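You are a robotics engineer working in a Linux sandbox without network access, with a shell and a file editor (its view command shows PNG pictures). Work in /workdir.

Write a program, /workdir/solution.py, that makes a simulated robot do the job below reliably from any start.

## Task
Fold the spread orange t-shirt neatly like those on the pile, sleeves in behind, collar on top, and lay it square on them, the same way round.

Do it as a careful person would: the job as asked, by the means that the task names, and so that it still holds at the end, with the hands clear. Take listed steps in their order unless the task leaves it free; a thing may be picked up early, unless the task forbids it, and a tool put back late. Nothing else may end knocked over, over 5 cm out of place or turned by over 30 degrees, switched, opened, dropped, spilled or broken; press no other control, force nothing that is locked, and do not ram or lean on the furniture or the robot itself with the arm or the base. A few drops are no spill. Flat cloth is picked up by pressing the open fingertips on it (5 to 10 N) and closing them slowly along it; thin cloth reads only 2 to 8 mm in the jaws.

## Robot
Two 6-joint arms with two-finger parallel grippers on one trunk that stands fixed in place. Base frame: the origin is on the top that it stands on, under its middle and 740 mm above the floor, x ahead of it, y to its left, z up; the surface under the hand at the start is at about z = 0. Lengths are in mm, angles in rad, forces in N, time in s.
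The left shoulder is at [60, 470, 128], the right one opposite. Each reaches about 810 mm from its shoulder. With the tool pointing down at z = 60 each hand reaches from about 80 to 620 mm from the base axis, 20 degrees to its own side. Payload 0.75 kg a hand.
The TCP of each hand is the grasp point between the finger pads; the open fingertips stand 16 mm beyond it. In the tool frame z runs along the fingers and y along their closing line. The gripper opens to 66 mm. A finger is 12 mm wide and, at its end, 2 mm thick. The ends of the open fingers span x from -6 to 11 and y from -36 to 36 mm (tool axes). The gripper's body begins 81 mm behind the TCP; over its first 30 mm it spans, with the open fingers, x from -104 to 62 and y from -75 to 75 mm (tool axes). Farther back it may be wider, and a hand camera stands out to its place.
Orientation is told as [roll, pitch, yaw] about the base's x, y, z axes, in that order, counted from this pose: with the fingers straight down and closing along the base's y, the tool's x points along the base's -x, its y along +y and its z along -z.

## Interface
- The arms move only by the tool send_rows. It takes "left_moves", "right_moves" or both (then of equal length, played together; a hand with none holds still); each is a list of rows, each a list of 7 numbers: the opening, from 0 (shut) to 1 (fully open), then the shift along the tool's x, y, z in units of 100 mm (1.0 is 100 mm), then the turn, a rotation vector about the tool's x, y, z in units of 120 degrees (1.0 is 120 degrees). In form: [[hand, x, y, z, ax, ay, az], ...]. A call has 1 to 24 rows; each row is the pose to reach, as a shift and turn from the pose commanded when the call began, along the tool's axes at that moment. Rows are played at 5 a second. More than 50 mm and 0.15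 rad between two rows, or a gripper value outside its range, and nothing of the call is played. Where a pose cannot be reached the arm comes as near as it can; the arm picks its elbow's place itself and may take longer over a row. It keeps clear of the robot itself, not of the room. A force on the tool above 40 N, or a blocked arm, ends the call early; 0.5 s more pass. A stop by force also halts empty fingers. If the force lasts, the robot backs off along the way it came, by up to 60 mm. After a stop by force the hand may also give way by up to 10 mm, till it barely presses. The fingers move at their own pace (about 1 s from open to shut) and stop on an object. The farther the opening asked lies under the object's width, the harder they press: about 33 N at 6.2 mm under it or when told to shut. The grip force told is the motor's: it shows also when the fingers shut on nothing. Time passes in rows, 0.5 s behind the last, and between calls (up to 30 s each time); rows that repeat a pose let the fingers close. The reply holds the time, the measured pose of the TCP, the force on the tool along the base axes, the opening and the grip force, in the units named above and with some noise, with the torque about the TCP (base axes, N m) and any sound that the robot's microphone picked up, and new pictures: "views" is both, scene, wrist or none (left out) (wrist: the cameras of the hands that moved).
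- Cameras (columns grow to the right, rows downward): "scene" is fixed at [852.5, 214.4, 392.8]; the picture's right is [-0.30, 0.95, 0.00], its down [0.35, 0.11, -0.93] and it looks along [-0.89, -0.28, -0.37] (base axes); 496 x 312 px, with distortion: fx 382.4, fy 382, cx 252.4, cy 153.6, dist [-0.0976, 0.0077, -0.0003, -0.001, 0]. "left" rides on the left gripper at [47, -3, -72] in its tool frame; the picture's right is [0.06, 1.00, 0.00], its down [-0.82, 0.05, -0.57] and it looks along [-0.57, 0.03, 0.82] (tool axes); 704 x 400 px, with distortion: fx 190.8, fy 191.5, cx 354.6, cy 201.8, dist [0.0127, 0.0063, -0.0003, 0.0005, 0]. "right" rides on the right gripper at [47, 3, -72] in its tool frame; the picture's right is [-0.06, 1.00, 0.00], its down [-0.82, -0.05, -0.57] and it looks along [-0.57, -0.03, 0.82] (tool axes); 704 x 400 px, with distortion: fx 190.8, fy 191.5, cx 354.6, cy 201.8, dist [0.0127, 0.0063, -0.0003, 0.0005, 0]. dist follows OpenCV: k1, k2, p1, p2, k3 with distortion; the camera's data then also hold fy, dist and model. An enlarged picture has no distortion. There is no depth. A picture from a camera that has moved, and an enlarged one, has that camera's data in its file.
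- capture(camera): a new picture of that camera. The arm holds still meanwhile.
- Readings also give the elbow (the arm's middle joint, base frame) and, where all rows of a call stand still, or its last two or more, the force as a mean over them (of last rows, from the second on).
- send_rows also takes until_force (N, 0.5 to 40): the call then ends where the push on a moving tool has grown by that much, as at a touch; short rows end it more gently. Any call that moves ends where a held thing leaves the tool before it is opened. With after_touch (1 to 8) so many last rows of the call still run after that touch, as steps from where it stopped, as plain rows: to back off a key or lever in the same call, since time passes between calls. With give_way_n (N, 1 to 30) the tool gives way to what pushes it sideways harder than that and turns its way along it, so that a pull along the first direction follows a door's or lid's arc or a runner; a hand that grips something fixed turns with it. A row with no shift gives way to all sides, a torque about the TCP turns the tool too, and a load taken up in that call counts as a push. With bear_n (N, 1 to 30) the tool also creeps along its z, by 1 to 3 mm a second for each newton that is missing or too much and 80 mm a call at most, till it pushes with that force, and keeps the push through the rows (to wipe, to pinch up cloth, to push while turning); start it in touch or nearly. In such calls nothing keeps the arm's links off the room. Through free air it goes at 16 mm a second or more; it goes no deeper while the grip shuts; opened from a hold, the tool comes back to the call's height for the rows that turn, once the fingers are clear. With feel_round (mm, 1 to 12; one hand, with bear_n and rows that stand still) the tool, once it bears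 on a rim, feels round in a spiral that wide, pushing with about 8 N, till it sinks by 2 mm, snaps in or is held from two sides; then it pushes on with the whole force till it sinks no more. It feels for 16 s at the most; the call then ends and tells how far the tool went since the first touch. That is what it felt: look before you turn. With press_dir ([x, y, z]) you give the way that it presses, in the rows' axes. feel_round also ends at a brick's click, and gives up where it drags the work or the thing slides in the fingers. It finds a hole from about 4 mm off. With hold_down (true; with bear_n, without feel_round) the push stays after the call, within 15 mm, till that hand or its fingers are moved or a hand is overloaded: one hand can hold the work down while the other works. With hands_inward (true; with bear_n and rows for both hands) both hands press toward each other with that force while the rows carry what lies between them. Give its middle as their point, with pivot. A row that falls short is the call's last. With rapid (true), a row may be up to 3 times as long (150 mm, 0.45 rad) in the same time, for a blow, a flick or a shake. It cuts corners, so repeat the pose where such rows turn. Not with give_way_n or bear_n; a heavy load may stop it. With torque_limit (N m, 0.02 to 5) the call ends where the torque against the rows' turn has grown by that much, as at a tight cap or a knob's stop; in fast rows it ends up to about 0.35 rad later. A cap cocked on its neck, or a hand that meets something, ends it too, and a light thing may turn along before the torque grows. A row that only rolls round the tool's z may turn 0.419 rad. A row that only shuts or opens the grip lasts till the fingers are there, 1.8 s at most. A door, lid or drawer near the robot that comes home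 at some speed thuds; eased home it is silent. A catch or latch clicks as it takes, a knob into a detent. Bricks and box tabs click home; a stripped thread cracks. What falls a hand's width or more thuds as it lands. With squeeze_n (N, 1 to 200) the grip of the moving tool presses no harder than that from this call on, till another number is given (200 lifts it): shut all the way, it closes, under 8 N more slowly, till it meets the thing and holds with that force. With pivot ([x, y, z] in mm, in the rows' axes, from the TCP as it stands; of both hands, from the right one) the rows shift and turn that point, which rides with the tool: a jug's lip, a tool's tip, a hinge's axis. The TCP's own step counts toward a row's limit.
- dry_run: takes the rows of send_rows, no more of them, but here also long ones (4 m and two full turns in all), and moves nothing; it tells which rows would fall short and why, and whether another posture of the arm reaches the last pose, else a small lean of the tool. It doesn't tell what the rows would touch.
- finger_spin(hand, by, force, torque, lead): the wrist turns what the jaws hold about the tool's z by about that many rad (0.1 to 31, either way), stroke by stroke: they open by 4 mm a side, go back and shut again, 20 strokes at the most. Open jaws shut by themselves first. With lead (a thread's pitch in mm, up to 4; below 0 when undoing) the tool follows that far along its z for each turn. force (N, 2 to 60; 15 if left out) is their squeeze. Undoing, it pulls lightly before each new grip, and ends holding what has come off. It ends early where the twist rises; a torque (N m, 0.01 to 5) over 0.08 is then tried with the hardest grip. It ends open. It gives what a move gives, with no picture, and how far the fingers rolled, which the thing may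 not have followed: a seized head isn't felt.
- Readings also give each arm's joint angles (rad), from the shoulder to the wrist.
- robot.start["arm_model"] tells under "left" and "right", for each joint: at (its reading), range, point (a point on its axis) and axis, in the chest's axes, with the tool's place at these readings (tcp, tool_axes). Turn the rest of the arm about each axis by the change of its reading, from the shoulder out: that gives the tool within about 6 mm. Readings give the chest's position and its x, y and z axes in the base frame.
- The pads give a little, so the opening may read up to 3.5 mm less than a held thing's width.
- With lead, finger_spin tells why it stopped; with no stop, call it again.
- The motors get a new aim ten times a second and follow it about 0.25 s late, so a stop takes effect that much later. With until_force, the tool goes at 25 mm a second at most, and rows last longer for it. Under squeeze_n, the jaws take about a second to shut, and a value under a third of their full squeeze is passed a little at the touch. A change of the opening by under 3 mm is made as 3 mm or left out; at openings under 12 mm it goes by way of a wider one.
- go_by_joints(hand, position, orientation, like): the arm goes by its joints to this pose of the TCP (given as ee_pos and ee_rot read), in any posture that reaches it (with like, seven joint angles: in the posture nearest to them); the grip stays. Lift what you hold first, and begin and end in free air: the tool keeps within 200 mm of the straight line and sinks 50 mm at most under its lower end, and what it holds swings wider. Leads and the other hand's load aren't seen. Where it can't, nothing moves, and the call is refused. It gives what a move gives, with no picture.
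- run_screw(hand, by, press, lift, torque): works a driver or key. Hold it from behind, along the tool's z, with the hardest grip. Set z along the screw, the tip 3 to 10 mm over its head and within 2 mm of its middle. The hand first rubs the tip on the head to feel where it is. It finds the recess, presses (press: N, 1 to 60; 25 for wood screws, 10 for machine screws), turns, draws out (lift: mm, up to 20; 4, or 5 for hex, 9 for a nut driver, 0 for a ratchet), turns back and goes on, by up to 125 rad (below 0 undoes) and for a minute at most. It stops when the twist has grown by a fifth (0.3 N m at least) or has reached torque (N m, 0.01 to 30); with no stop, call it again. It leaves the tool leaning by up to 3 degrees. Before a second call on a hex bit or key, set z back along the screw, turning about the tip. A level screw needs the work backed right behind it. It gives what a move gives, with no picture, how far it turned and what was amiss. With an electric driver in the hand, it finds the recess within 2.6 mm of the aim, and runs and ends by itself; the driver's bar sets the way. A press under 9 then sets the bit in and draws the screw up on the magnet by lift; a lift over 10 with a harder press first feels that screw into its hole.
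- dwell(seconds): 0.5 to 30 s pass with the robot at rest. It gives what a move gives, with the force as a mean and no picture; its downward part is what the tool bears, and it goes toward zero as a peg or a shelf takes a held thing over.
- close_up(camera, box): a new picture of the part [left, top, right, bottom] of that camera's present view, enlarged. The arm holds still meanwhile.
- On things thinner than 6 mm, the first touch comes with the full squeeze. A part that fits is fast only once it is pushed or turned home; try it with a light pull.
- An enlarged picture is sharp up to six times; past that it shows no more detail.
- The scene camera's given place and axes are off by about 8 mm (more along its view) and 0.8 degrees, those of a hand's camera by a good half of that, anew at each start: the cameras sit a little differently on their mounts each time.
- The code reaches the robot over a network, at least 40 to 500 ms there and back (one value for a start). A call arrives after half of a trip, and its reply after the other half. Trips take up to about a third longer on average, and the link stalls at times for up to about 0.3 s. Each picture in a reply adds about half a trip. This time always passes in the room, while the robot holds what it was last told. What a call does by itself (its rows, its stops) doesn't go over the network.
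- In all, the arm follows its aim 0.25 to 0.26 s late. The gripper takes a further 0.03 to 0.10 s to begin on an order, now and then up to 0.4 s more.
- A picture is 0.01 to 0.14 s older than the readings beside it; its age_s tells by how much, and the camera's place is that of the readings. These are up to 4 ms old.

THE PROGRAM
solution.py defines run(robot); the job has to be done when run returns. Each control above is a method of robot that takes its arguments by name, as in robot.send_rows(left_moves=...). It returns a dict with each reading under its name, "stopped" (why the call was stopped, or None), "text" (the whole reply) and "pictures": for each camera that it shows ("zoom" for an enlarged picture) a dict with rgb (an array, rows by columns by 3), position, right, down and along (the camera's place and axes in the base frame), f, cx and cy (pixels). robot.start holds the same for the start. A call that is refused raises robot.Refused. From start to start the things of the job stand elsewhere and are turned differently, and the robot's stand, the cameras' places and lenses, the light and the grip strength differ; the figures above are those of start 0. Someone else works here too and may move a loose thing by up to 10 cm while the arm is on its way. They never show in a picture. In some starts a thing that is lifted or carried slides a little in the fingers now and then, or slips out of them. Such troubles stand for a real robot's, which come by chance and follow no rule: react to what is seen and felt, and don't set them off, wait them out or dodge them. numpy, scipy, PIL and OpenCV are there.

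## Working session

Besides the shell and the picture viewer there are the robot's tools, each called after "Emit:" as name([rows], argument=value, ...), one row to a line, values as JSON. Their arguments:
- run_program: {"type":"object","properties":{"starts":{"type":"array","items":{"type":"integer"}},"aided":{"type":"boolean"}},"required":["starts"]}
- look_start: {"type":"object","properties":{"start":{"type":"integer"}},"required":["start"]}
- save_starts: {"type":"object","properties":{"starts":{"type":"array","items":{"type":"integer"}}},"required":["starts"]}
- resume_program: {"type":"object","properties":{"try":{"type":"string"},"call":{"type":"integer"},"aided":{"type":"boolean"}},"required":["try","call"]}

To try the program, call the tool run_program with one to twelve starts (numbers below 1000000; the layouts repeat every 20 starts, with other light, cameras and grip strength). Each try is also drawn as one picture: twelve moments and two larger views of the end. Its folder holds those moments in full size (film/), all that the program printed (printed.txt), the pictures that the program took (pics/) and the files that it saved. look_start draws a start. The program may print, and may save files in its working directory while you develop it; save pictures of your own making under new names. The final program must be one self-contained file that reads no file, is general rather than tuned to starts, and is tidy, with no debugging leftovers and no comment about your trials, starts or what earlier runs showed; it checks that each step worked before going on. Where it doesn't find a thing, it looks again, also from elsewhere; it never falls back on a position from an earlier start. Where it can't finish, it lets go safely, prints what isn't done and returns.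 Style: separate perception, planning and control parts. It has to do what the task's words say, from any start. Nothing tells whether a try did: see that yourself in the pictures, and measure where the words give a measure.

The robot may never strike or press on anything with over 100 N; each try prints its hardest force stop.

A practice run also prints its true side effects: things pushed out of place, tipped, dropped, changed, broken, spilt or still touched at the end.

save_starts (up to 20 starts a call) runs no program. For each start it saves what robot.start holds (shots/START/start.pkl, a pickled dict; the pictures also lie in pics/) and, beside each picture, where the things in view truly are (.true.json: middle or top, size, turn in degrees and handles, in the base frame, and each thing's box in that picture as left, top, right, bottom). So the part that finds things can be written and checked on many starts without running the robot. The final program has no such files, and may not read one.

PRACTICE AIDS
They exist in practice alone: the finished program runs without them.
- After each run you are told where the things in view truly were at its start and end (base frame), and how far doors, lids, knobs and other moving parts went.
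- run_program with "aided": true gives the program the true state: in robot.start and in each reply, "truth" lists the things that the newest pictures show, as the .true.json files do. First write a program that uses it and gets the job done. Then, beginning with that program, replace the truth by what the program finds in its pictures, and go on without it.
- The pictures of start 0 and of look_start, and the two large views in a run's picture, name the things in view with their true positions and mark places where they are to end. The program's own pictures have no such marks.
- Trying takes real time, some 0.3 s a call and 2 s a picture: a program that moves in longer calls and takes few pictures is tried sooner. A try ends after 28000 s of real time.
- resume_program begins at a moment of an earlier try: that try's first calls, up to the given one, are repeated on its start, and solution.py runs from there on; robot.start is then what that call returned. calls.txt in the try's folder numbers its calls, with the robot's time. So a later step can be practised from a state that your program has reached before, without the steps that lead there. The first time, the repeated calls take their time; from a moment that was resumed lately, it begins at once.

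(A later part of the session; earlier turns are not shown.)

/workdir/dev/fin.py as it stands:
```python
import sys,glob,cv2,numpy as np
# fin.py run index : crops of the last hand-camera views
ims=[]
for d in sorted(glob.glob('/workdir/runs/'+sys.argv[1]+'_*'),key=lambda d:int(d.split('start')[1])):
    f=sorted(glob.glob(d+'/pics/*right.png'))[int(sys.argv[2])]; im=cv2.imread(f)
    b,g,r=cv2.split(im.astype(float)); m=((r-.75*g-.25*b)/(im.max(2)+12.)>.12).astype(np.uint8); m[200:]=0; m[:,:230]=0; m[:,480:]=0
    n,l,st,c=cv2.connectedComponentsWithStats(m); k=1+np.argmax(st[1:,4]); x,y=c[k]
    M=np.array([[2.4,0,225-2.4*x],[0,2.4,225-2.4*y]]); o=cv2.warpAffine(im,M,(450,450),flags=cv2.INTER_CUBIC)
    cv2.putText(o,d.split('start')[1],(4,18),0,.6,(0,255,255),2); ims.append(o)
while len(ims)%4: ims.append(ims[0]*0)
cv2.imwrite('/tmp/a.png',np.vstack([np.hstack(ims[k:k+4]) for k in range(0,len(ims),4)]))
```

Emit:
run_program(starts=[482089,170535,281716,392897,504078,615259,726441,837623,948805,94980,105166,216349])

```text
start 482089: the program ran to its end; ended at 241 s after 86 calls; force stops 0; side effects: none; picture: runs/087_start482089/film.png
truly, at the start (base frame, mm): orange t-shirt middle [331.0, 111.0, 2.0], its own corners (two of the hem, then the upper outer ends) [[539.0, 306.0, 2.0], [582.0, -24.0, 2.0], [250.0, -154.0, 3.0], [185.0, 347.0, 3.0]], the middle of its top edge [130.0, 85.0, 2.0], 100% lying open; folded orange t-shirt middle [437.0, -297.0, 31.0], turned 91.0 degrees; folded orange t-shirt middle [439.0, -300.0, 10.0], turned 89.0 degrees
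truly, at the end (base frame, mm): orange t-shirt middle [451.0, -302.0, 52.0], its own corners (two of the hem, then the upper outer ends) [[341.0, -347.0, 53.0], [338.0, -255.0, 52.0], [437.0, -339.0, 58.0], [480.0, -308.0, 47.0]], the middle of its top edge [353.0, -304.0, 48.0], 28% lying open; folded orange t-shirt middle [437.0, -303.0, 31.0], turned 91.0 degrees; folded orange t-shirt middle [439.0, -301.0, 10.0], turned 89.0 degrees
The shirt lies folded on the pile.

start 170535: the program ran to its end; ended at 213 s after 86 calls; force stops 0; side effects: none; picture: runs/087_start170535/film.png
truly, at the start (base frame, mm): orange t-shirt middle [353.0, 155.0, 2.0], its own corners (two of the hem, then the upper outer ends) [[564.0, 347.0, 2.0], [602.0, 17.0, 2.0], [268.0, -109.0, 3.0], [210.0, 393.0, 3.0]], the middle of its top edge [151.0, 132.0, 2.0], 100% lying open; folded orange t-shirt middle [437.0, -297.0, 31.0], turned 91.0 degrees; folded orange t-shirt middle [439.0, -300.0, 10.0], turned 89.0 degrees
truly, at the end (base frame, mm): orange t-shirt middle [440.0, -299.0, 53.0], its own corners (two of the hem, then the upper outer ends) [[340.0, -340.0, 58.0], [332.0, -256.0, 51.0], [422.0, -326.0, 57.0], [435.0, -325.0, 46.0]], the middle of its top edge [341.0, -300.0, 58.0], 28% lying open; folded orange t-shirt middle [437.0, -298.0, 31.0], turned 91.0 degrees; folded orange t-shirt middle [439.0, -300.0, 10.0], turned 89.0 degrees
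The shirt lies folded on the pile.

start 281716: the program ran to its end; ended at 234 s after 85 calls; force stops 0; side effects: none; picture: runs/087_start281716/film.png
truly, at the start (base frame, mm): orange t-shirt middle [352.0, 106.0, 2.0], its own corners (two of the hem, then the upper outer ends) [[584.0, 272.0, 2.0], [583.0, -61.0, 2.0], [237.0, -146.0, 3.0], [237.0, 359.0, 3.0]], the middle of its top edge [149.0, 106.0, 2.0], 100% lying open; folded orange t-shirt middle [437.0, -297.0, 31.0], turned 91.0 degrees; folded orange t-shirt middle [439.0, -300.0, 10.0], turned 89.0 degrees
truly, at the end (base frame, mm): orange t-shirt middle [446.0, -298.0, 53.0], its own corners (two of the hem, then the upper outer ends) [[348.0, -335.0, 49.0], [337.0, -262.0, 55.0], [429.0, -322.0, 50.0], [439.0, -268.0, 53.0]], the middle of its top edge [344.0, -299.0, 55.0], 27% lying open; folded orange t-shirt middle [437.0, -297.0, 31.0], turned 91.0 degrees
The shirt lies folded on the pile.

start 392897: the program ran to its end; ended at 231 s after 85 calls; force stops 0; side effects: none; picture: runs/087_start392897/film.png
truly, at the start (base frame, mm): orange t-shirt middle [362.0, 118.0, 2.0], its own corners (two of the hem, then the upper outer ends) [[609.0, 259.0, 2.0], [575.0, -72.0, 2.0], [222.0, -122.0, 3.0], [274.0, 380.0, 3.0]], the middle of its top edge [160.0, 138.0, 2.0], 100% lying open; folded orange t-shirt middle [437.0, -297.0, 31.0], turned 91.0 degrees; folded orange t-shirt middle [439.0, -300.0, 10.0], turned 89.0 degrees
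truly, at the end (base frame, mm): orange t-shirt middle [452.0, -296.0, 53.0], its own corners (two of the hem, then the upper outer ends) [[349.0, -336.0, 55.0], [348.0, -254.0, 52.0], [430.0, -321.0, 57.0], [467.0, -295.0, 47.0]], the middle of its top edge [349.0, -307.0, 50.0], 26% lying open; folded orange t-shirt middle [437.0, -297.0, 31.0], turned 91.0 degrees; folded orange t-shirt middle [439.0, -300.0, 10.0], turned 89.0 degrees
The shirt lies folded on the pile.

start 504078: the program ran to its end; ended at 232 s after 86 calls; force stops 0; side effects: none; picture: runs/087_start504078/film.png
truly, at the start (base frame, mm): orange t-shirt middle [374.0, 144.0, 2.0], its own corners (two of the hem, then the upper outer ends) [[609.0, 306.0, 2.0], [602.0, -27.0, 2.0], [254.0, -106.0, 3.0], [264.0, 399.0, 3.0]], the middle of its top edge [171.0, 148.0, 2.0], 100% lying open; folded orange t-shirt middle [437.0, -297.0, 31.0], turned 91.0 degrees; folded orange t-shirt middle [439.0, -300.0, 10.0], turned 89.0 degrees
truly, at the end (base frame, mm): orange t-shirt middle [445.0, -294.0, 53.0], its own corners (two of the hem, then the upper outer ends) [[349.0, -353.0, 46.0], [331.0, -263.0, 56.0], [429.0, -324.0, 52.0], [438.0, -309.0, 46.0]], the middle of its top edge [344.0, -305.0, 54.0], 27% lying open; folded orange t-shirt middle [437.0, -297.0, 31.0], turned 91.0 degrees
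The shirt lies folded on the pile.

start 615259: the program ran to its end; ended at 260 s after 86 calls; force stops 0; side effects: none; picture: runs/087_start615259/film.png
truly, at the start (base frame, mm): orange t-shirt middle [363.0, 143.0, 2.0], its own corners (two of the hem, then the upper outer ends) [[578.0, 331.0, 2.0], [609.0, -1.0, 2.0], [272.0, -118.0, 3.0], [225.0, 384.0, 3.0]], the middle of its top edge [161.0, 125.0, 2.0], 100% lying open; folded orange t-shirt middle [437.0, -297.0, 31.0], turned 91.0 degrees; folded orange t-shirt middle [439.0, -300.0, 10.0], turned 89.0 degrees
truly, at the end (base frame, mm): orange t-shirt middle [444.0, -297.0, 53.0], its own corners (two of the hem, then the upper outer ends) [[345.0, -344.0, 50.0], [339.0, -262.0, 52.0], [425.0, -320.0, 51.0], [423.0, -245.0, 51.0]], the middle of its top edge [342.0, -305.0, 47.0], 27% lying open; folded orange t-shirt middle [437.0, -297.0, 31.0], turned 91.0 degrees; folded orange t-shirt middle [439.0, -300.0, 10.0], turned 89.0 degrees
The shirt lies folded on the pile.

start 726441: the program ran to its end; ended at 256 s after 86 calls; force stops 0; side effects: none; picture: runs/087_start726441/film.png
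truly, at the start (base frame, mm): orange t-shirt middle [364.0, 116.0, 2.0], its own corners (two of the hem, then the upper outer ends) [[574.0, 309.0, 2.0], [613.0, -22.0, 2.0], [280.0, -147.0, 3.0], [220.0, 354.0, 3.0]], the middle of its top edge [163.0, 93.0, 2.0], 100% lying open; folded orange t-shirt middle [437.0, -297.0, 31.0], turned 91.0 degrees; folded orange t-shirt middle [439.0, -300.0, 10.0], turned 89.0 degrees
truly, at the end (base frame, mm): orange t-shirt middle [451.0, -299.0, 53.0], its own corners (two of the hem, then the upper outer ends) [[359.0, -332.0, 44.0], [342.0, -254.0, 55.0], [440.0, -332.0, 60.0], [455.0, -280.0, 48.0]], the middle of its top edge [350.0, -309.0, 51.0], 27% lying open; folded orange t-shirt middle [437.0, -297.0, 31.0], turned 91.0 degrees; folded orange t-shirt middle [439.0, -300.0, 10.0], turned 89.0 degrees
The shirt lies folded on the pile.

start 837623: the program ran to its end; ended at 214 s after 85 calls; force stops 0; side effects: none; picture: runs/087_start837623/film.png
truly, at the start (base frame, mm): orange t-shirt middle [341.0, 117.0, 2.0], its own corners (two of the hem, then the upper outer ends) [[577.0, 278.0, 2.0], [568.0, -55.0, 2.0], [219.0, -132.0, 3.0], [233.0, 372.0, 3.0]], the middle of its top edge [138.0, 122.0, 2.0], 100% lying open; folded orange t-shirt middle [437.0, -297.0, 31.0], turned 91.0 degrees; folded orange t-shirt middle [439.0, -300.0, 10.0], turned 89.0 degrees
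truly, at the end (base frame, mm): orange t-shirt middle [445.0, -303.0, 52.0], its own corners (two of the hem, then the upper outer ends) [[344.0, -349.0, 58.0], [338.0, -263.0, 52.0], [430.0, -345.0, 58.0], [441.0, -294.0, 46.0]], the middle of its top edge [341.0, -312.0, 50.0], 27% lying open; folded orange t-shirt middle [437.0, -297.0, 31.0], turned 91.0 degrees; folded orange t-shirt middle [439.0, -300.0, 10.0], turned 89.0 degrees
The shirt lies folded on the pile.

start 948805: the program ran to its end; ended at 250 s after 86 calls; force stops 0; side effects: none; picture: runs/087_start948805/film.png
truly, at the start (base frame, mm): orange t-shirt middle [352.0, 139.0, 2.0], its own corners (two of the hem, then the upper outer ends) [[577.0, 314.0, 2.0], [590.0, -18.0, 2.0], [247.0, -118.0, 3.0], [227.0, 386.0, 3.0]], the middle of its top edge [149.0, 131.0, 2.0], 100% lying open; folded orange t-shirt middle [437.0, -297.0, 31.0], turned 91.0 degrees; folded orange t-shirt middle [439.0, -300.0, 10.0], turned 89.0 degrees
truly, at the end (base frame, mm): orange t-shirt middle [446.0, -295.0, 53.0], its own corners (two of the hem, then the upper outer ends) [[342.0, -342.0, 50.0], [335.0, -257.0, 52.0], [436.0, -321.0, 56.0], [451.0, -302.0, 46.0]], the middle of its top edge [345.0, -300.0, 59.0], 28% lying open; folded orange t-shirt middle [437.0, -300.0, 31.0], turned 91.0 degrees; folded orange t-shirt middle [439.0, -300.0, 10.0], turned 89.0 degrees
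The shirt lies folded on the pile.

start 94980: the program ran to its end; ended at 251 s after 85 calls; force stops 0; side effects: none; picture: runs/087_start94980/film.png
truly, at the start (base frame, mm): orange t-shirt middle [374.0, 69.0, 2.0], its own corners (two of the hem, then the upper outer ends) [[608.0, 232.0, 2.0], [603.0, -101.0, 2.0], [255.0, -181.0, 3.0], [263.0, 323.0, 3.0]], the middle of its top edge [171.0, 72.0, 2.0], 100% lying open; folded orange t-shirt middle [437.0, -347.0, 31.0], turned 91.0 degrees; folded orange t-shirt middle [439.0, -350.0, 10.0], turned 89.0 degrees
truly, at the end (base frame, mm): orange t-shirt middle [445.0, -345.0, 53.0], its own corners (two of the hem, then the upper outer ends) [[343.0, -386.0, 46.0], [341.0, -320.0, 53.0], [424.0, -371.0, 51.0], [413.0, -296.0, 51.0]], the middle of its top edge [344.0, -351.0, 55.0], 26% lying open; folded orange t-shirt middle [437.0, -347.0, 31.0], turned 91.0 degrees; folded orange t-shirt middle [439.0, -350.0, 10.0], turned 89.0 degrees
The shirt lies folded on the pile.

start 105166: the program ran to its end; ended at 210 s after 84 calls; force stops 0; side effects: none; picture: runs/087_start105166/film.png
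truly, at the start (base frame, mm): orange t-shirt middle [390.0, 55.0, 2.0], its own corners (two of the hem, then the upper outer ends) [[623.0, 219.0, 2.0], [619.0, -114.0, 2.0], [272.0, -196.0, 3.0], [278.0, 309.0, 3.0]], the middle of its top edge [187.0, 58.0, 2.0], 100% lying open; folded orange t-shirt middle [437.0, -347.0, 31.0], turned 91.0 degrees; folded orange t-shirt middle [439.0, -350.0, 10.0], turned 89.0 degrees
truly, at the end (base frame, mm): orange t-shirt middle [449.0, -340.0, 53.0], its own corners (two of the hem, then the upper outer ends) [[346.0, -390.0, 50.0], [336.0, -299.0, 54.0], [432.0, -361.0, 52.0], [448.0, -338.0, 46.0]], the middle of its top edge [349.0, -347.0, 56.0], 28% lying open; folded orange t-shirt middle [437.0, -349.0, 31.0], turned 91.0 degrees; folded orange t-shirt middle [439.0, -350.0, 10.0], turned 89.0 degrees
The shirt lies folded on the pile.

start 216349: the program ran to its end; ended at 219 s after 86 calls; force stops 0; side effects: none; picture: runs/087_start216349/film.png
truly, at the start (base frame, mm): orange t-shirt middle [331.0, 111.0, 2.0], its own corners (two of the hem, then the upper outer ends) [[539.0, 306.0, 2.0], [582.0, -24.0, 2.0], [250.0, -154.0, 3.0], [185.0, 347.0, 3.0]], the middle of its top edge [130.0, 85.0, 2.0], 100% lying open; folded orange t-shirt middle [437.0, -297.0, 31.0], turned 91.0 degrees; folded orange t-shirt middle [439.0, -300.0, 10.0], turned 89.0 degrees
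truly, at the end (base frame, mm): orange t-shirt middle [446.0, -294.0, 53.0], its own corners (two of the hem, then the upper outer ends) [[345.0, -329.0, 48.0], [339.0, -259.0, 53.0], [434.0, -313.0, 57.0], [461.0, -314.0, 46.0]], the middle of its top edge [344.0, -303.0, 55.0], 27% lying open; folded orange t-shirt middle [437.0, -300.0, 31.0], turned 91.0 degrees; folded orange t-shirt middle [439.0, -300.0, 10.0], turned 89.0 degrees
The shirt lies folded on the pile.
```

```bash
cd /workdir; python3 dev/fin.py 087 -2; cp /tmp/a.png /tmp/fin087.png
```

```text
(no output)
```

View /tmp/fin087.png

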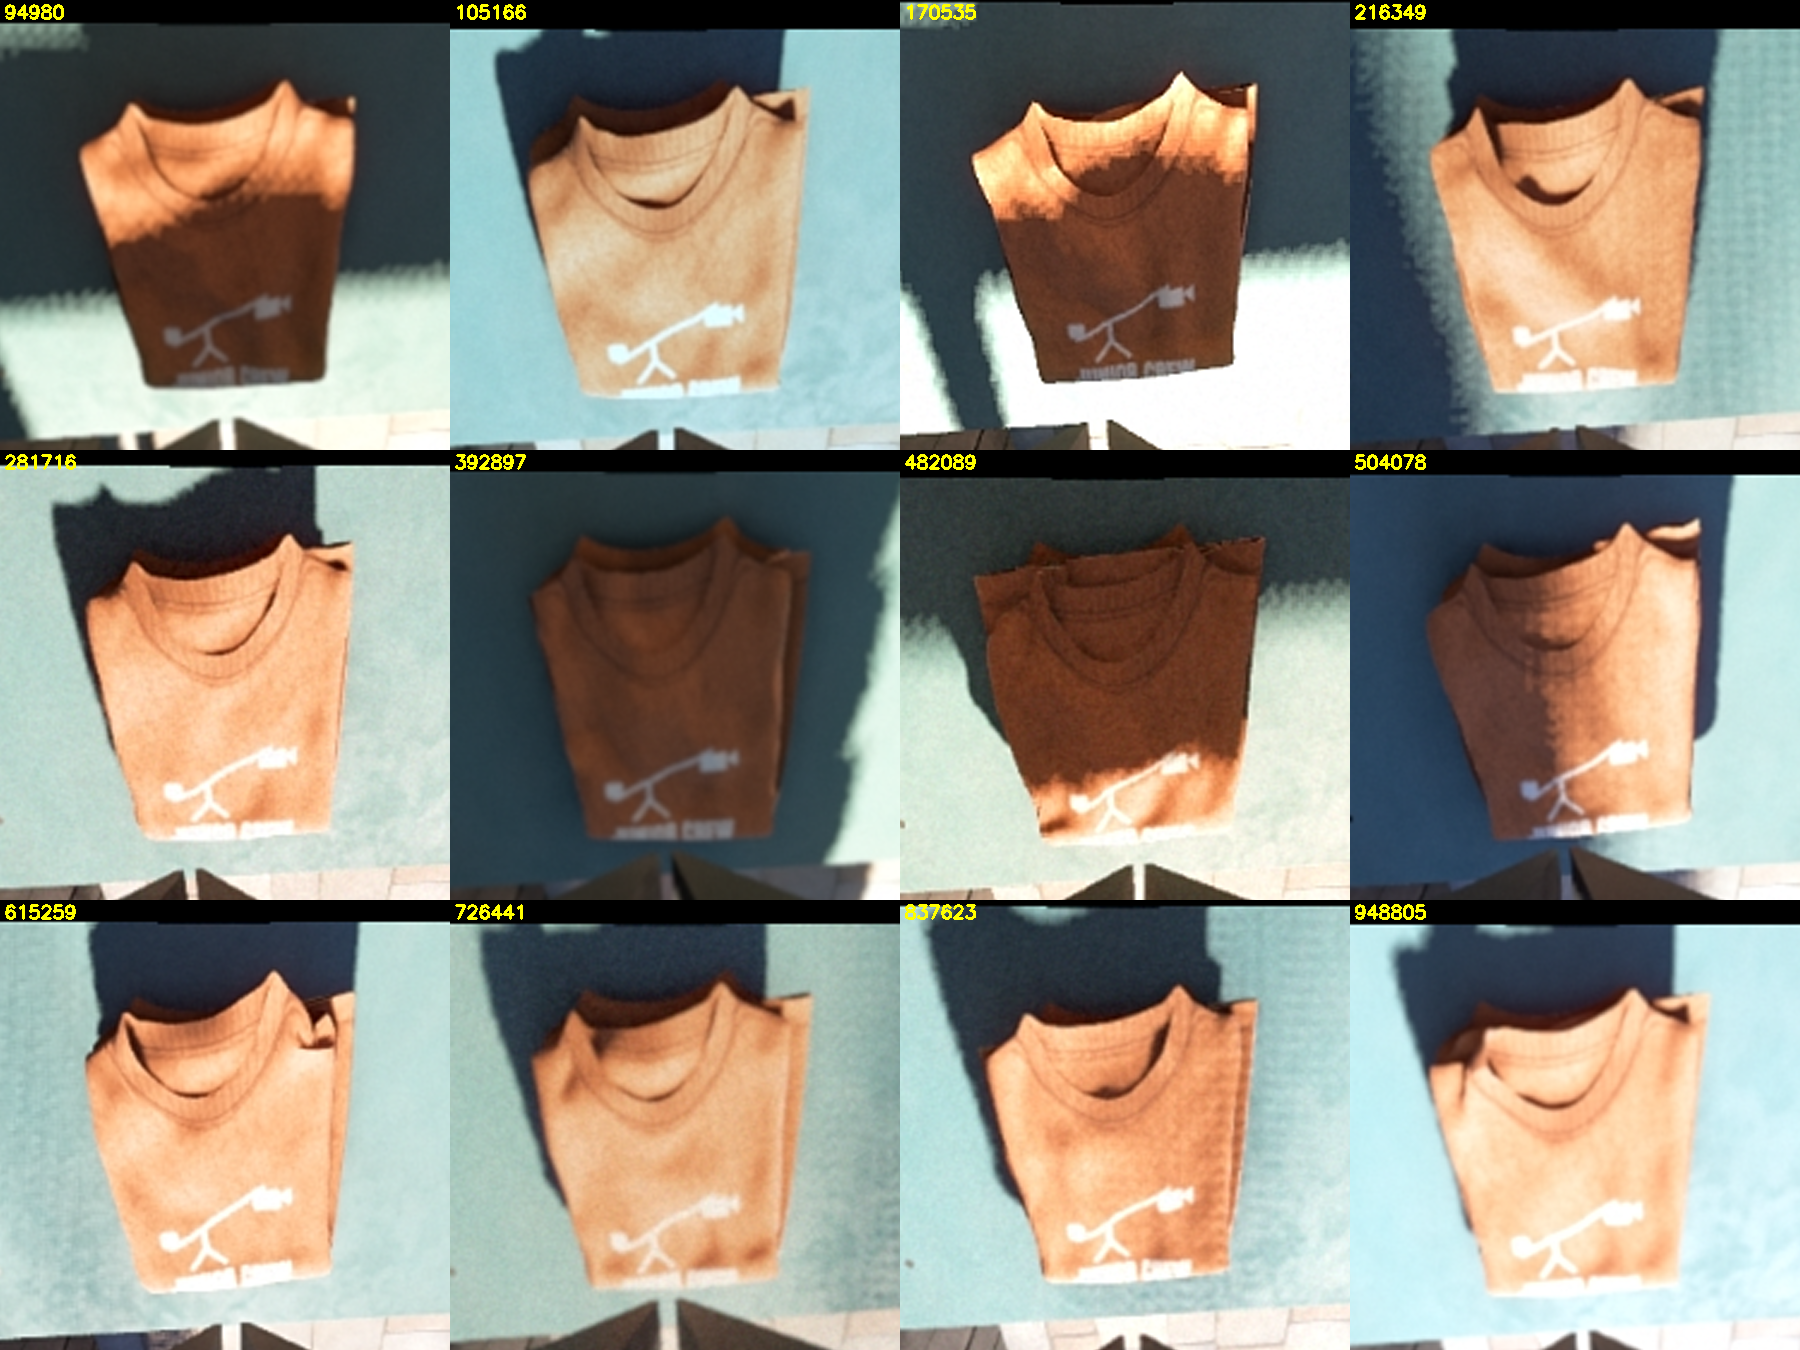

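```bash
cd /workdir; cmp solution.py dev/main_087.py && echo same; ls runs | tail -2
```

```text
same
087_start948805
087_start94980
```

Emit:
run_program(starts=[327522,438704,549887,661068,772250,883431,994612,115793,226974,338140,449326,560515])

```text
start 327522: the program ran to its end; ended at 210 s after 85 calls; force stops 0; side effects: none; picture: runs/088_start327522/film.png
truly, at the start (base frame, mm): orange t-shirt middle [356.0, 129.0, 2.0], its own corners (two of the hem, then the upper outer ends) [[594.0, 286.0, 2.0], [580.0, -47.0, 2.0], [231.0, -118.0, 3.0], [252.0, 386.0, 3.0]], the middle of its top edge [153.0, 138.0, 2.0], 100% lying open; folded orange t-shirt middle [437.0, -297.0, 31.0], turned 91.0 degrees; folded orange t-shirt middle [439.0, -300.0, 10.0], turned 89.0 degrees
truly, at the end (base frame, mm): orange t-shirt middle [445.0, -300.0, 53.0], its own corners (two of the hem, then the upper outer ends) [[342.0, -337.0, 48.0], [333.0, -265.0, 53.0], [428.0, -333.0, 55.0], [452.0, -319.0, 48.0]], the middle of its top edge [344.0, -304.0, 57.0], 27% lying open; folded orange t-shirt middle [437.0, -297.0, 31.0], turned 91.0 degrees; folded orange t-shirt middle [439.0, -300.0, 10.0], turned 89.0 degrees
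The shirt lies folded on the pile.

start 438704: the program ran to its end; ended at 228 s after 90 calls; force stops 0; side effects: none; picture: runs/088_start438704/film.png
truly, at the start (base frame, mm): orange t-shirt middle [351.0, 167.0, 2.0], its own corners (two of the hem, then the upper outer ends) [[605.0, 296.0, 2.0], [554.0, -33.0, 2.0], [198.0, -65.0, 3.0], [277.0, 434.0, 3.0]], the middle of its top edge [151.0, 198.0, 2.0], 100% lying open; folded orange t-shirt middle [437.0, -297.0, 31.0], turned 91.0 degrees; folded orange t-shirt middle [439.0, -300.0, 10.0], turned 89.0 degrees
truly, at the end (base frame, mm): orange t-shirt middle [446.0, -296.0, 53.0], its own corners (two of the hem, then the upper outer ends) [[346.0, -350.0, 48.0], [334.0, -255.0, 53.0], [434.0, -330.0, 53.0], [441.0, -304.0, 46.0]], the middle of its top edge [347.0, -310.0, 55.0], 28% lying open; folded orange t-shirt middle [437.0, -297.0, 31.0], turned 91.0 degrees; folded orange t-shirt middle [439.0, -300.0, 10.0], turned 89.0 degrees
The shirt lies folded on the pile.

start 549887: the program ran to its end; ended at 246 s after 86 calls; force stops 0; side effects: none; picture: runs/088_start549887/film.png
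truly, at the start (base frame, mm): orange t-shirt middle [333.0, 154.0, 2.0], its own corners (two of the hem, then the upper outer ends) [[542.0, 348.0, 2.0], [583.0, 17.0, 2.0], [250.0, -110.0, 3.0], [188.0, 391.0, 3.0]], the middle of its top edge [132.0, 130.0, 2.0], 100% lying open; folded orange t-shirt middle [437.0, -297.0, 31.0], turned 91.0 degrees; folded orange t-shirt middle [439.0, -300.0, 10.0], turned 89.0 degrees
truly, at the end (base frame, mm): orange t-shirt middle [447.0, -300.0, 53.0], its own corners (two of the hem, then the upper outer ends) [[350.0, -346.0, 43.0], [340.0, -267.0, 59.0], [429.0, -328.0, 53.0], [456.0, -299.0, 46.0]], the middle of its top edge [346.0, -310.0, 55.0], 27% lying open; folded orange t-shirt middle [437.0, -297.0, 31.0], turned 91.0 degrees; folded orange t-shirt middle [439.0, -300.0, 10.0], turned 89.0 degrees
The shirt lies folded on the pile.

start 661068: the program ran to its end; ended at 219 s after 86 calls; force stops 0; side effects: none; picture: runs/088_start661068/film.png
truly, at the start (base frame, mm): orange t-shirt middle [385.0, 120.0, 2.0], its own corners (two of the hem, then the upper outer ends) [[611.0, 294.0, 2.0], [622.0, -39.0, 2.0], [278.0, -136.0, 3.0], [262.0, 368.0, 3.0]], the middle of its top edge [182.0, 113.0, 2.0], 100% lying open; folded orange t-shirt middle [437.0, -297.0, 31.0], turned 91.0 degrees; folded orange t-shirt middle [439.0, -300.0, 10.0], turned 89.0 degrees
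truly, at the end (base frame, mm): orange t-shirt middle [443.0, -299.0, 53.0], its own corners (two of the hem, then the upper outer ends) [[341.0, -348.0, 49.0], [337.0, -278.0, 61.0], [429.0, -327.0, 51.0], [420.0, -252.0, 51.0]], the middle of its top edge [341.0, -310.0, 59.0], 26% lying open; folded orange t-shirt middle [437.0, -297.0, 31.0], turned 91.0 degrees; folded orange t-shirt middle [439.0, -300.0, 10.0], turned 89.0 degrees
The shirt lies folded on the pile.

start 772250: the program ran to its end; ended at 237 s after 90 calls; force stops 0; side effects: none; picture: runs/088_start772250/film.png
truly, at the start (base frame, mm): orange t-shirt middle [332.0, 112.0, 2.0], its own corners (two of the hem, then the upper outer ends) [[581.0, 251.0, 2.0], [543.0, -80.0, 2.0], [189.0, -126.0, 3.0], [246.0, 375.0, 3.0]], the middle of its top edge [130.0, 135.0, 2.0], 100% lying open; folded orange t-shirt middle [437.0, -297.0, 31.0], turned 91.0 degrees; folded orange t-shirt middle [439.0, -300.0, 10.0], turned 89.0 degrees
truly, at the end (base frame, mm): orange t-shirt middle [444.0, -298.0, 54.0], its own corners (two of the hem, then the upper outer ends) [[348.0, -332.0, 46.0], [342.0, -259.0, 50.0], [419.0, -333.0, 57.0], [446.0, -296.0, 47.0]], the middle of its top edge [342.0, -300.0, 43.0], 27% lying open; folded orange t-shirt middle [437.0, -297.0, 31.0], turned 91.0 degrees; folded orange t-shirt middle [439.0, -300.0, 10.0], turned 89.0 degrees
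The shirt lies folded on the pile.

start 883431: the program ran to its end; ended at 234 s after 91 calls; force stops 0; side effects: none; picture: runs/088_start883431/film.png
truly, at the start (base frame, mm): orange t-shirt middle [345.0, 103.0, 2.0], its own corners (two of the hem, then the upper outer ends) [[572.0, 276.0, 2.0], [581.0, -57.0, 2.0], [237.0, -153.0, 3.0], [223.0, 352.0, 3.0]], the middle of its top edge [142.0, 97.0, 2.0], 100% lying open; folded orange t-shirt middle [437.0, -297.0, 31.0], turned 91.0 degrees; folded orange t-shirt middle [439.0, -300.0, 10.0], turned 89.0 degrees
truly, at the end (base frame, mm): orange t-shirt middle [443.0, -302.0, 53.0], its own corners (two of the hem, then the upper outer ends) [[340.0, -345.0, 49.0], [336.0, -266.0, 53.0], [427.0, -341.0, 59.0], [465.0, -332.0, 50.0]], the middle of its top edge [341.0, -308.0, 56.0], 27% lying open; folded orange t-shirt middle [437.0, -298.0, 31.0], turned 91.0 degrees; folded orange t-shirt middle [439.0, -300.0, 10.0], turned 89.0 degrees
The shirt lies folded on the pile.

start 994612: the program ran to its end; ended at 239 s after 85 calls; force stops 0; side effects: none; picture: runs/088_start994612/film.png
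truly, at the start (base frame, mm): orange t-shirt middle [365.0, 117.0, 2.0], its own corners (two of the hem, then the upper outer ends) [[605.0, 271.0, 2.0], [587.0, -61.0, 2.0], [237.0, -129.0, 3.0], [263.0, 375.0, 3.0]], the middle of its top edge [162.0, 128.0, 2.0], 100% lying open; folded orange t-shirt middle [437.0, -297.0, 31.0], turned 91.0 degrees; folded orange t-shirt middle [439.0, -300.0, 10.0], turned 89.0 degrees
truly, at the end (base frame, mm): orange t-shirt middle [444.0, -301.0, 53.0], its own corners (two of the hem, then the upper outer ends) [[342.0, -341.0, 50.0], [339.0, -260.0, 52.0], [432.0, -324.0, 51.0], [443.0, -301.0, 46.0]], the middle of its top edge [343.0, -302.0, 57.0], 27% lying open; folded orange t-shirt middle [437.0, -299.0, 31.0], turned 91.0 degrees; folded orange t-shirt middle [439.0, -300.0, 10.0], turned 89.0 degrees
The shirt lies folded on the pile.

start 115793: the program ran to its end; ended at 242 s after 86 calls; force stops 0; side effects: none; picture: runs/088_start115793/film.png
truly, at the start (base frame, mm): orange t-shirt middle [332.0, 110.0, 2.0], its own corners (two of the hem, then the upper outer ends) [[551.0, 292.0, 2.0], [575.0, -40.0, 2.0], [235.0, -150.0, 3.0], [199.0, 353.0, 3.0]], the middle of its top edge [130.0, 95.0, 2.0], 100% lying open; folded orange t-shirt middle [437.0, -297.0, 31.0], turned 91.0 degrees; folded orange t-shirt middle [439.0, -300.0, 10.0], turned 89.0 degrees
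truly, at the end (base frame, mm): orange t-shirt middle [442.0, -298.0, 53.0], its own corners (two of the hem, then the upper outer ends) [[345.0, -343.0, 44.0], [332.0, -269.0, 53.0], [429.0, -320.0, 51.0], [437.0, -263.0, 49.0]], the middle of its top edge [342.0, -311.0, 56.0], 26% lying open; folded orange t-shirt middle [437.0, -299.0, 31.0], turned 91.0 degrees; folded orange t-shirt middle [439.0, -300.0, 10.0], turned 89.0 degrees
The shirt lies folded on the pile.

start 226974: the program ran to its end; ended at 230 s after 85 calls; force stops 0; side effects: none; picture: runs/088_start226974/film.png
truly, at the start (base frame, mm): orange t-shirt middle [367.0, 160.0, 2.0], its own corners (two of the hem, then the upper outer ends) [[615.0, 300.0, 2.0], [579.0, -31.0, 2.0], [225.0, -79.0, 3.0], [281.0, 423.0, 3.0]], the middle of its top edge [165.0, 182.0, 2.0], 100% lying open; folded orange t-shirt middle [437.0, -297.0, 31.0], turned 91.0 degrees; folded orange t-shirt middle [439.0, -300.0, 10.0], turned 89.0 degrees
truly, at the end (base frame, mm): orange t-shirt middle [452.0, -298.0, 53.0], its own corners (two of the hem, then the upper outer ends) [[344.0, -328.0, 49.0], [342.0, -254.0, 52.0], [445.0, -326.0, 54.0], [461.0, -294.0, 56.0]], the middle of its top edge [353.0, -297.0, 57.0], 27% lying open; folded orange t-shirt middle [437.0, -299.0, 31.0], turned 91.0 degrees
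The shirt lies folded on the pile.

start 338140: the program ran to its end; ended at 241 s after 85 calls; force stops 0; side effects: none; picture: runs/088_start338140/film.png
truly, at the start (base frame, mm): orange t-shirt middle [374.0, 69.0, 2.0], its own corners (two of the hem, then the upper outer ends) [[608.0, 232.0, 2.0], [603.0, -101.0, 2.0], [255.0, -181.0, 3.0], [263.0, 323.0, 3.0]], the middle of its top edge [171.0, 72.0, 2.0], 100% lying open; folded orange t-shirt middle [437.0, -347.0, 31.0], turned 91.0 degrees; folded orange t-shirt middle [439.0, -350.0, 10.0], turned 89.0 degrees
truly, at the end (base frame, mm): orange t-shirt middle [449.0, -348.0, 53.0], its own corners (two of the hem, then the upper outer ends) [[340.0, -382.0, 56.0], [339.0, -319.0, 55.0], [435.0, -370.0, 50.0], [429.0, -297.0, 52.0]], the middle of its top edge [351.0, -350.0, 58.0], 26% lying open; folded orange t-shirt middle [437.0, -348.0, 31.0], turned 91.0 degrees; folded orange t-shirt middle [439.0, -350.0, 10.0], turned 89.0 degrees
The shirt lies folded on the pile.

start 449326: the program ran to its end; ended at 211 s after 84 calls; force stops 0; side effects: none; picture: runs/088_start449326/film.png
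truly, at the start (base frame, mm): orange t-shirt middle [390.0, 55.0, 2.0], its own corners (two of the hem, then the upper outer ends) [[623.0, 219.0, 2.0], [619.0, -114.0, 2.0], [272.0, -196.0, 3.0], [278.0, 309.0, 3.0]], the middle of its top edge [187.0, 58.0, 2.0], 100% lying open; folded orange t-shirt middle [437.0, -347.0, 31.0], turned 91.0 degrees; folded orange t-shirt middle [439.0, -350.0, 10.0], turned 89.0 degrees
truly, at the end (base frame, mm): orange t-shirt middle [448.0, -348.0, 52.0], its own corners (two of the hem, then the upper outer ends) [[345.0, -391.0, 53.0], [333.0, -315.0, 52.0], [436.0, -372.0, 50.0], [450.0, -330.0, 46.0]], the middle of its top edge [348.0, -358.0, 59.0], 27% lying open; folded orange t-shirt middle [437.0, -347.0, 31.0], turned 91.0 degrees
The shirt lies folded on the pile.

start 560515: the program ran to its end; ended at 240 s after 86 calls; force stops 0; side effects: none; picture: runs/088_start560515/film.png
truly, at the start (base frame, mm): orange t-shirt middle [353.0, 155.0, 2.0], its own corners (two of the hem, then the upper outer ends) [[564.0, 347.0, 2.0], [602.0, 17.0, 2.0], [268.0, -109.0, 3.0], [210.0, 393.0, 3.0]], the middle of its top edge [151.0, 132.0, 2.0], 100% lying open; folded orange t-shirt middle [437.0, -297.0, 31.0], turned 91.0 degrees; folded orange t-shirt middle [439.0, -300.0, 10.0], turned 89.0 degrees
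truly, at the end (base frame, mm): orange t-shirt middle [447.0, -299.0, 53.0], its own corners (two of the hem, then the upper outer ends) [[340.0, -343.0, 52.0], [335.0, -261.0, 52.0], [433.0, -322.0, 51.0], [438.0, -299.0, 46.0]], the middle of its top edge [348.0, -308.0, 58.0], 27% lying open; folded orange t-shirt middle [437.0, -299.0, 31.0], turned 91.0 degrees; folded orange t-shirt middle [439.0, -300.0, 10.0], turned 89.0 degrees
The shirt lies folded on the pile.
```

```bash
cd /workdir; cmp solution.py dev/main_087.py && echo same; python3 dev/fin.py 088 -2; ls runs | grep -E '^08[78]_'; wc -l solution.py
```

```text
same
087_start105166
087_start170535
087_start216349
087_start281716
087_start392897
087_start482089
087_start504078
087_start615259
087_start726441
087_start837623
087_start948805
087_start94980
088_start115793
088_start226974
088_start327522
088_start338140
088_start438704
088_start449326
088_start549887
088_start560515
088_start661068
088_start772250
088_start883431
088_start994612
1118 solution.py
```

View /tmp/a.png

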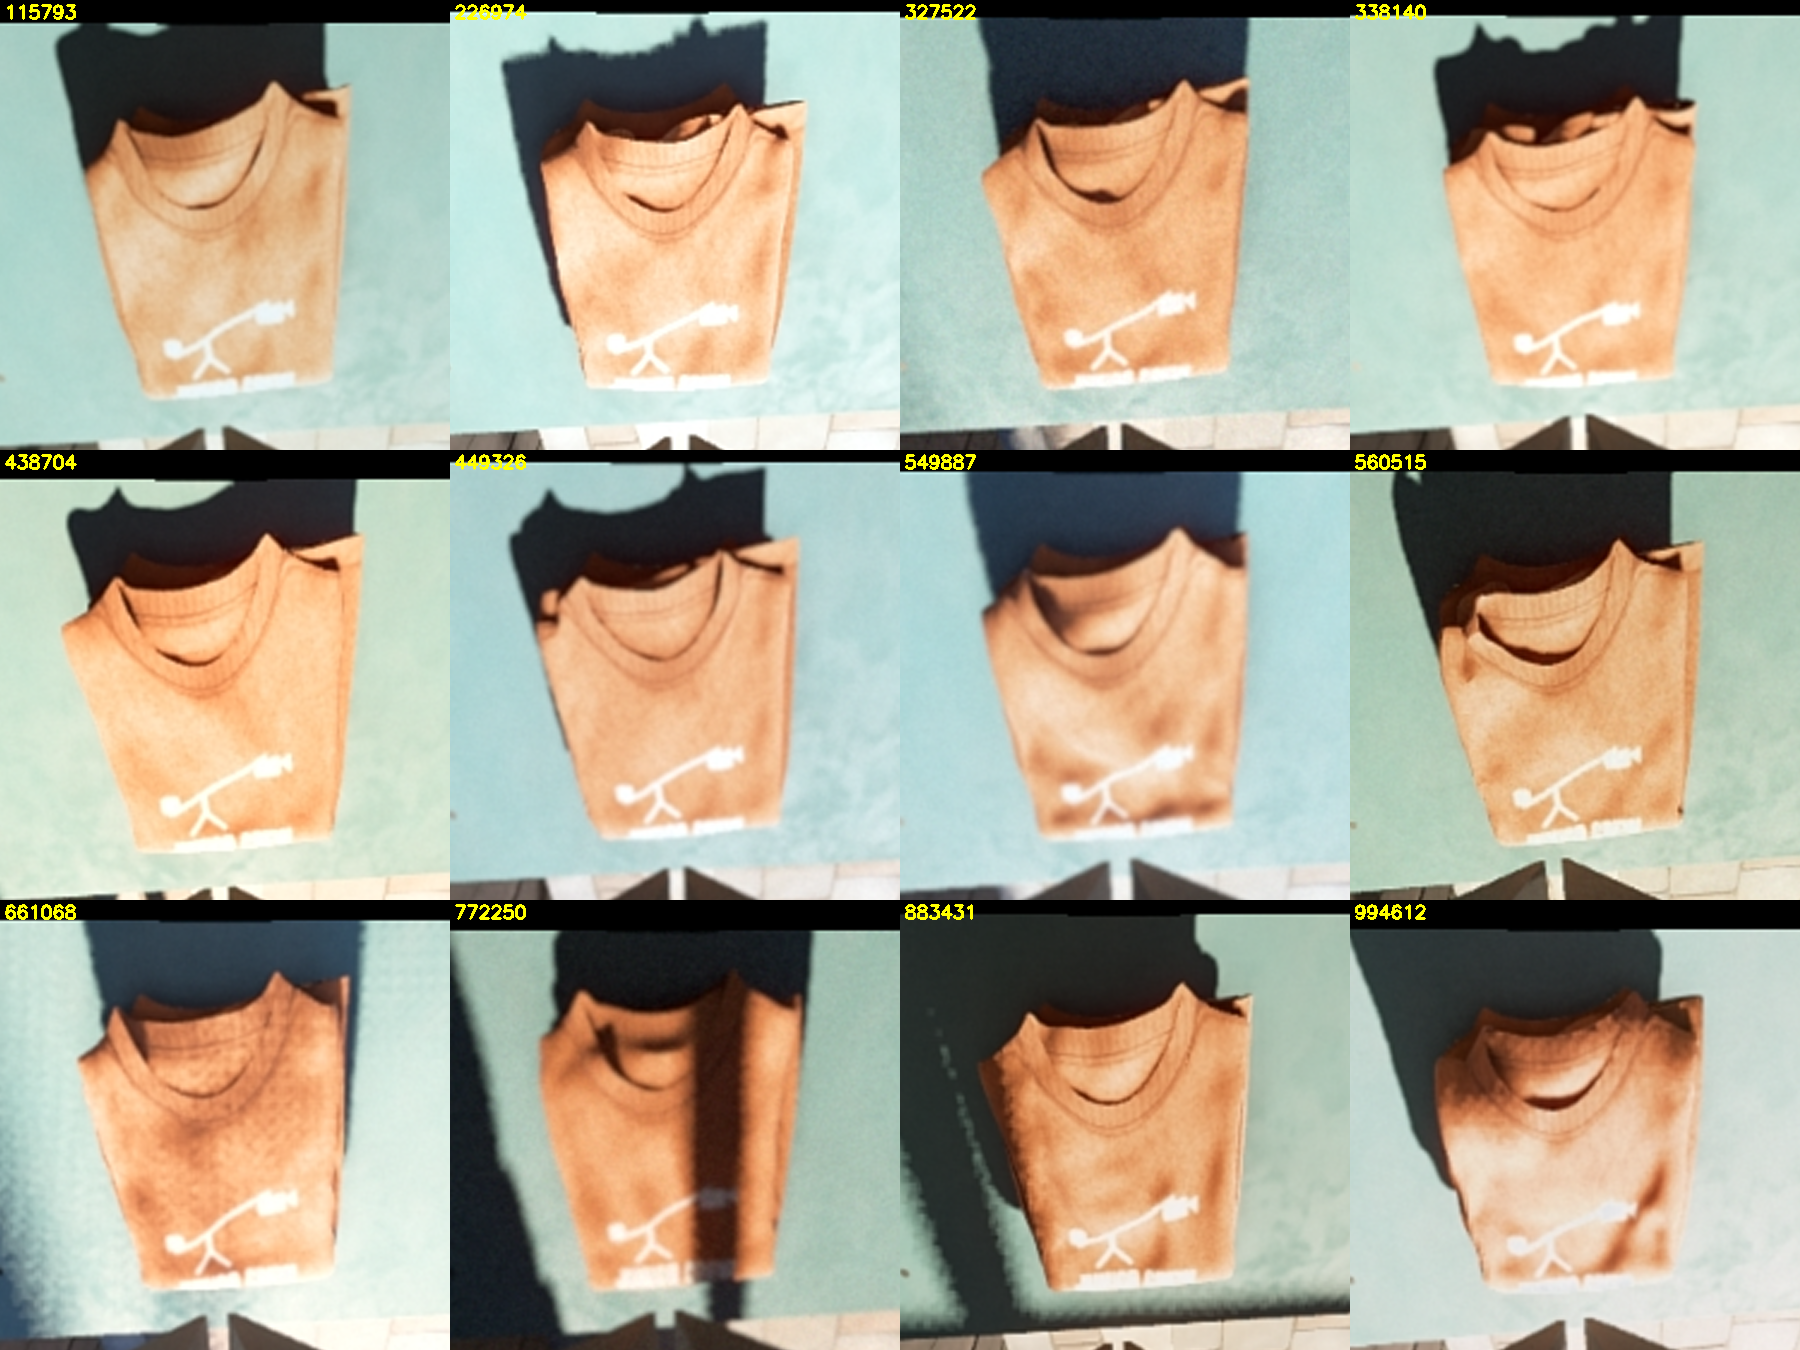

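```bash
cd /workdir/dev; cat rep2.py; ls ../runs/088_start115793; cat ../runs/088_start115793/printed.txt; ls ../shots | tr '\n' ' '
```

```text
import sys; sys.path.insert(0,'/workdir/dev')
import replay as R, numpy as np, glob, os
R.VERB=False
for d in sys.argv[1:]:
    job,ev=R.replay(d)
    ms=[e for e in ev if e[0]=='measure']
    pk=[e[2] for e in ms if e[2].shape.is_packet and e[2].shape.height<24]
    st=''.join('.' if e[2] else 'X' for e in ev if e[0]=='still_there')
    print(d,st,'| pile',np.round(job.pile.shape.size),'| packet',np.round(pk[-1].shape.size),'| end',R.desc(ms[-1][2]),'pile c',np.round(job.pile.centre),round(np.degrees(R.wrap(job.pile.frame.angle)),1),flush=True)
calls.txt
film
film.png
pics
printed.txt
solution.py
The shirt lies folded on the pile.
0 1 10 1015 11 12 13 14 15 16 17 18 19 2 20 2006 22 24 258736 26 27 3 315 316 317 324 326 4 40 401 410 42 44 46 47 5 500 506 515 6 60 62 64 66 67 7 8 80 82 84 86 87 9 
```

Emit:
save_starts(starts=[115793,226974,327522,338140,438704,449326,549887,560515,661068,772250,883431,994612])

```text
shots/115793: start.pkl, pics/000_scene.true.json, pics/000_right.true.json, pics/000_left.true.json
shots/226974: start.pkl, pics/000_scene.true.json, pics/000_right.true.json, pics/000_left.true.json
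shots/327522: start.pkl, pics/000_scene.true.json, pics/000_right.true.json, pics/000_left.true.json
shots/338140: start.pkl, pics/000_scene.true.json, pics/000_right.true.json, pics/000_left.true.json
shots/438704: start.pkl, pics/000_scene.true.json, pics/000_right.true.json, pics/000_left.true.json
shots/449326: start.pkl, pics/000_scene.true.json, pics/000_right.true.json, pics/000_left.true.json
shots/549887: start.pkl, pics/000_scene.true.json, pics/000_right.true.json, pics/000_left.true.json
shots/560515: start.pkl, pics/000_scene.true.json, pics/000_right.true.json, pics/000_left.true.json
shots/661068: start.pkl, pics/000_scene.true.json, pics/000_right.true.json, pics/000_left.true.json
shots/772250: start.pkl, pics/000_scene.true.json, pics/000_right.true.json, pics/000_left.true.json
shots/883431: start.pkl, pics/000_scene.true.json, pics/000_right.true.json, pics/000_left.true.json
shots/994612: start.pkl, pics/000_scene.true.json, pics/000_right.true.json, pics/000_left.true.json
```

Emit:
save_starts(starts=[105166,170535,216349,281716,392897,482089,504078,615259,726441,837623,948805,94980])

```text
shots/105166: start.pkl, pics/000_scene.true.json, pics/000_right.true.json, pics/000_left.true.json
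shots/170535: start.pkl, pics/000_scene.true.json, pics/000_right.true.json, pics/000_left.true.json
shots/216349: start.pkl, pics/000_scene.true.json, pics/000_right.true.json, pics/000_left.true.json
shots/281716: start.pkl, pics/000_scene.true.json, pics/000_right.true.json, pics/000_left.true.json
shots/392897: start.pkl, pics/000_scene.true.json, pics/000_right.true.json, pics/000_left.true.json
shots/482089: start.pkl, pics/000_scene.true.json, pics/000_right.true.json, pics/000_left.true.json
shots/504078: start.pkl, pics/000_scene.true.json, pics/000_right.true.json, pics/000_left.true.json
shots/615259: start.pkl, pics/000_scene.true.json, pics/000_right.true.json, pics/000_left.true.json
shots/726441: start.pkl, pics/000_scene.true.json, pics/000_right.true.json, pics/000_left.true.json
shots/837623: start.pkl, pics/000_scene.true.json, pics/000_right.true.json, pics/000_left.true.json
shots/948805: start.pkl, pics/000_scene.true.json, pics/000_right.true.json, pics/000_left.true.json
shots/94980: start.pkl, pics/000_scene.true.json, pics/000_right.true.json, pics/000_left.true.json
```

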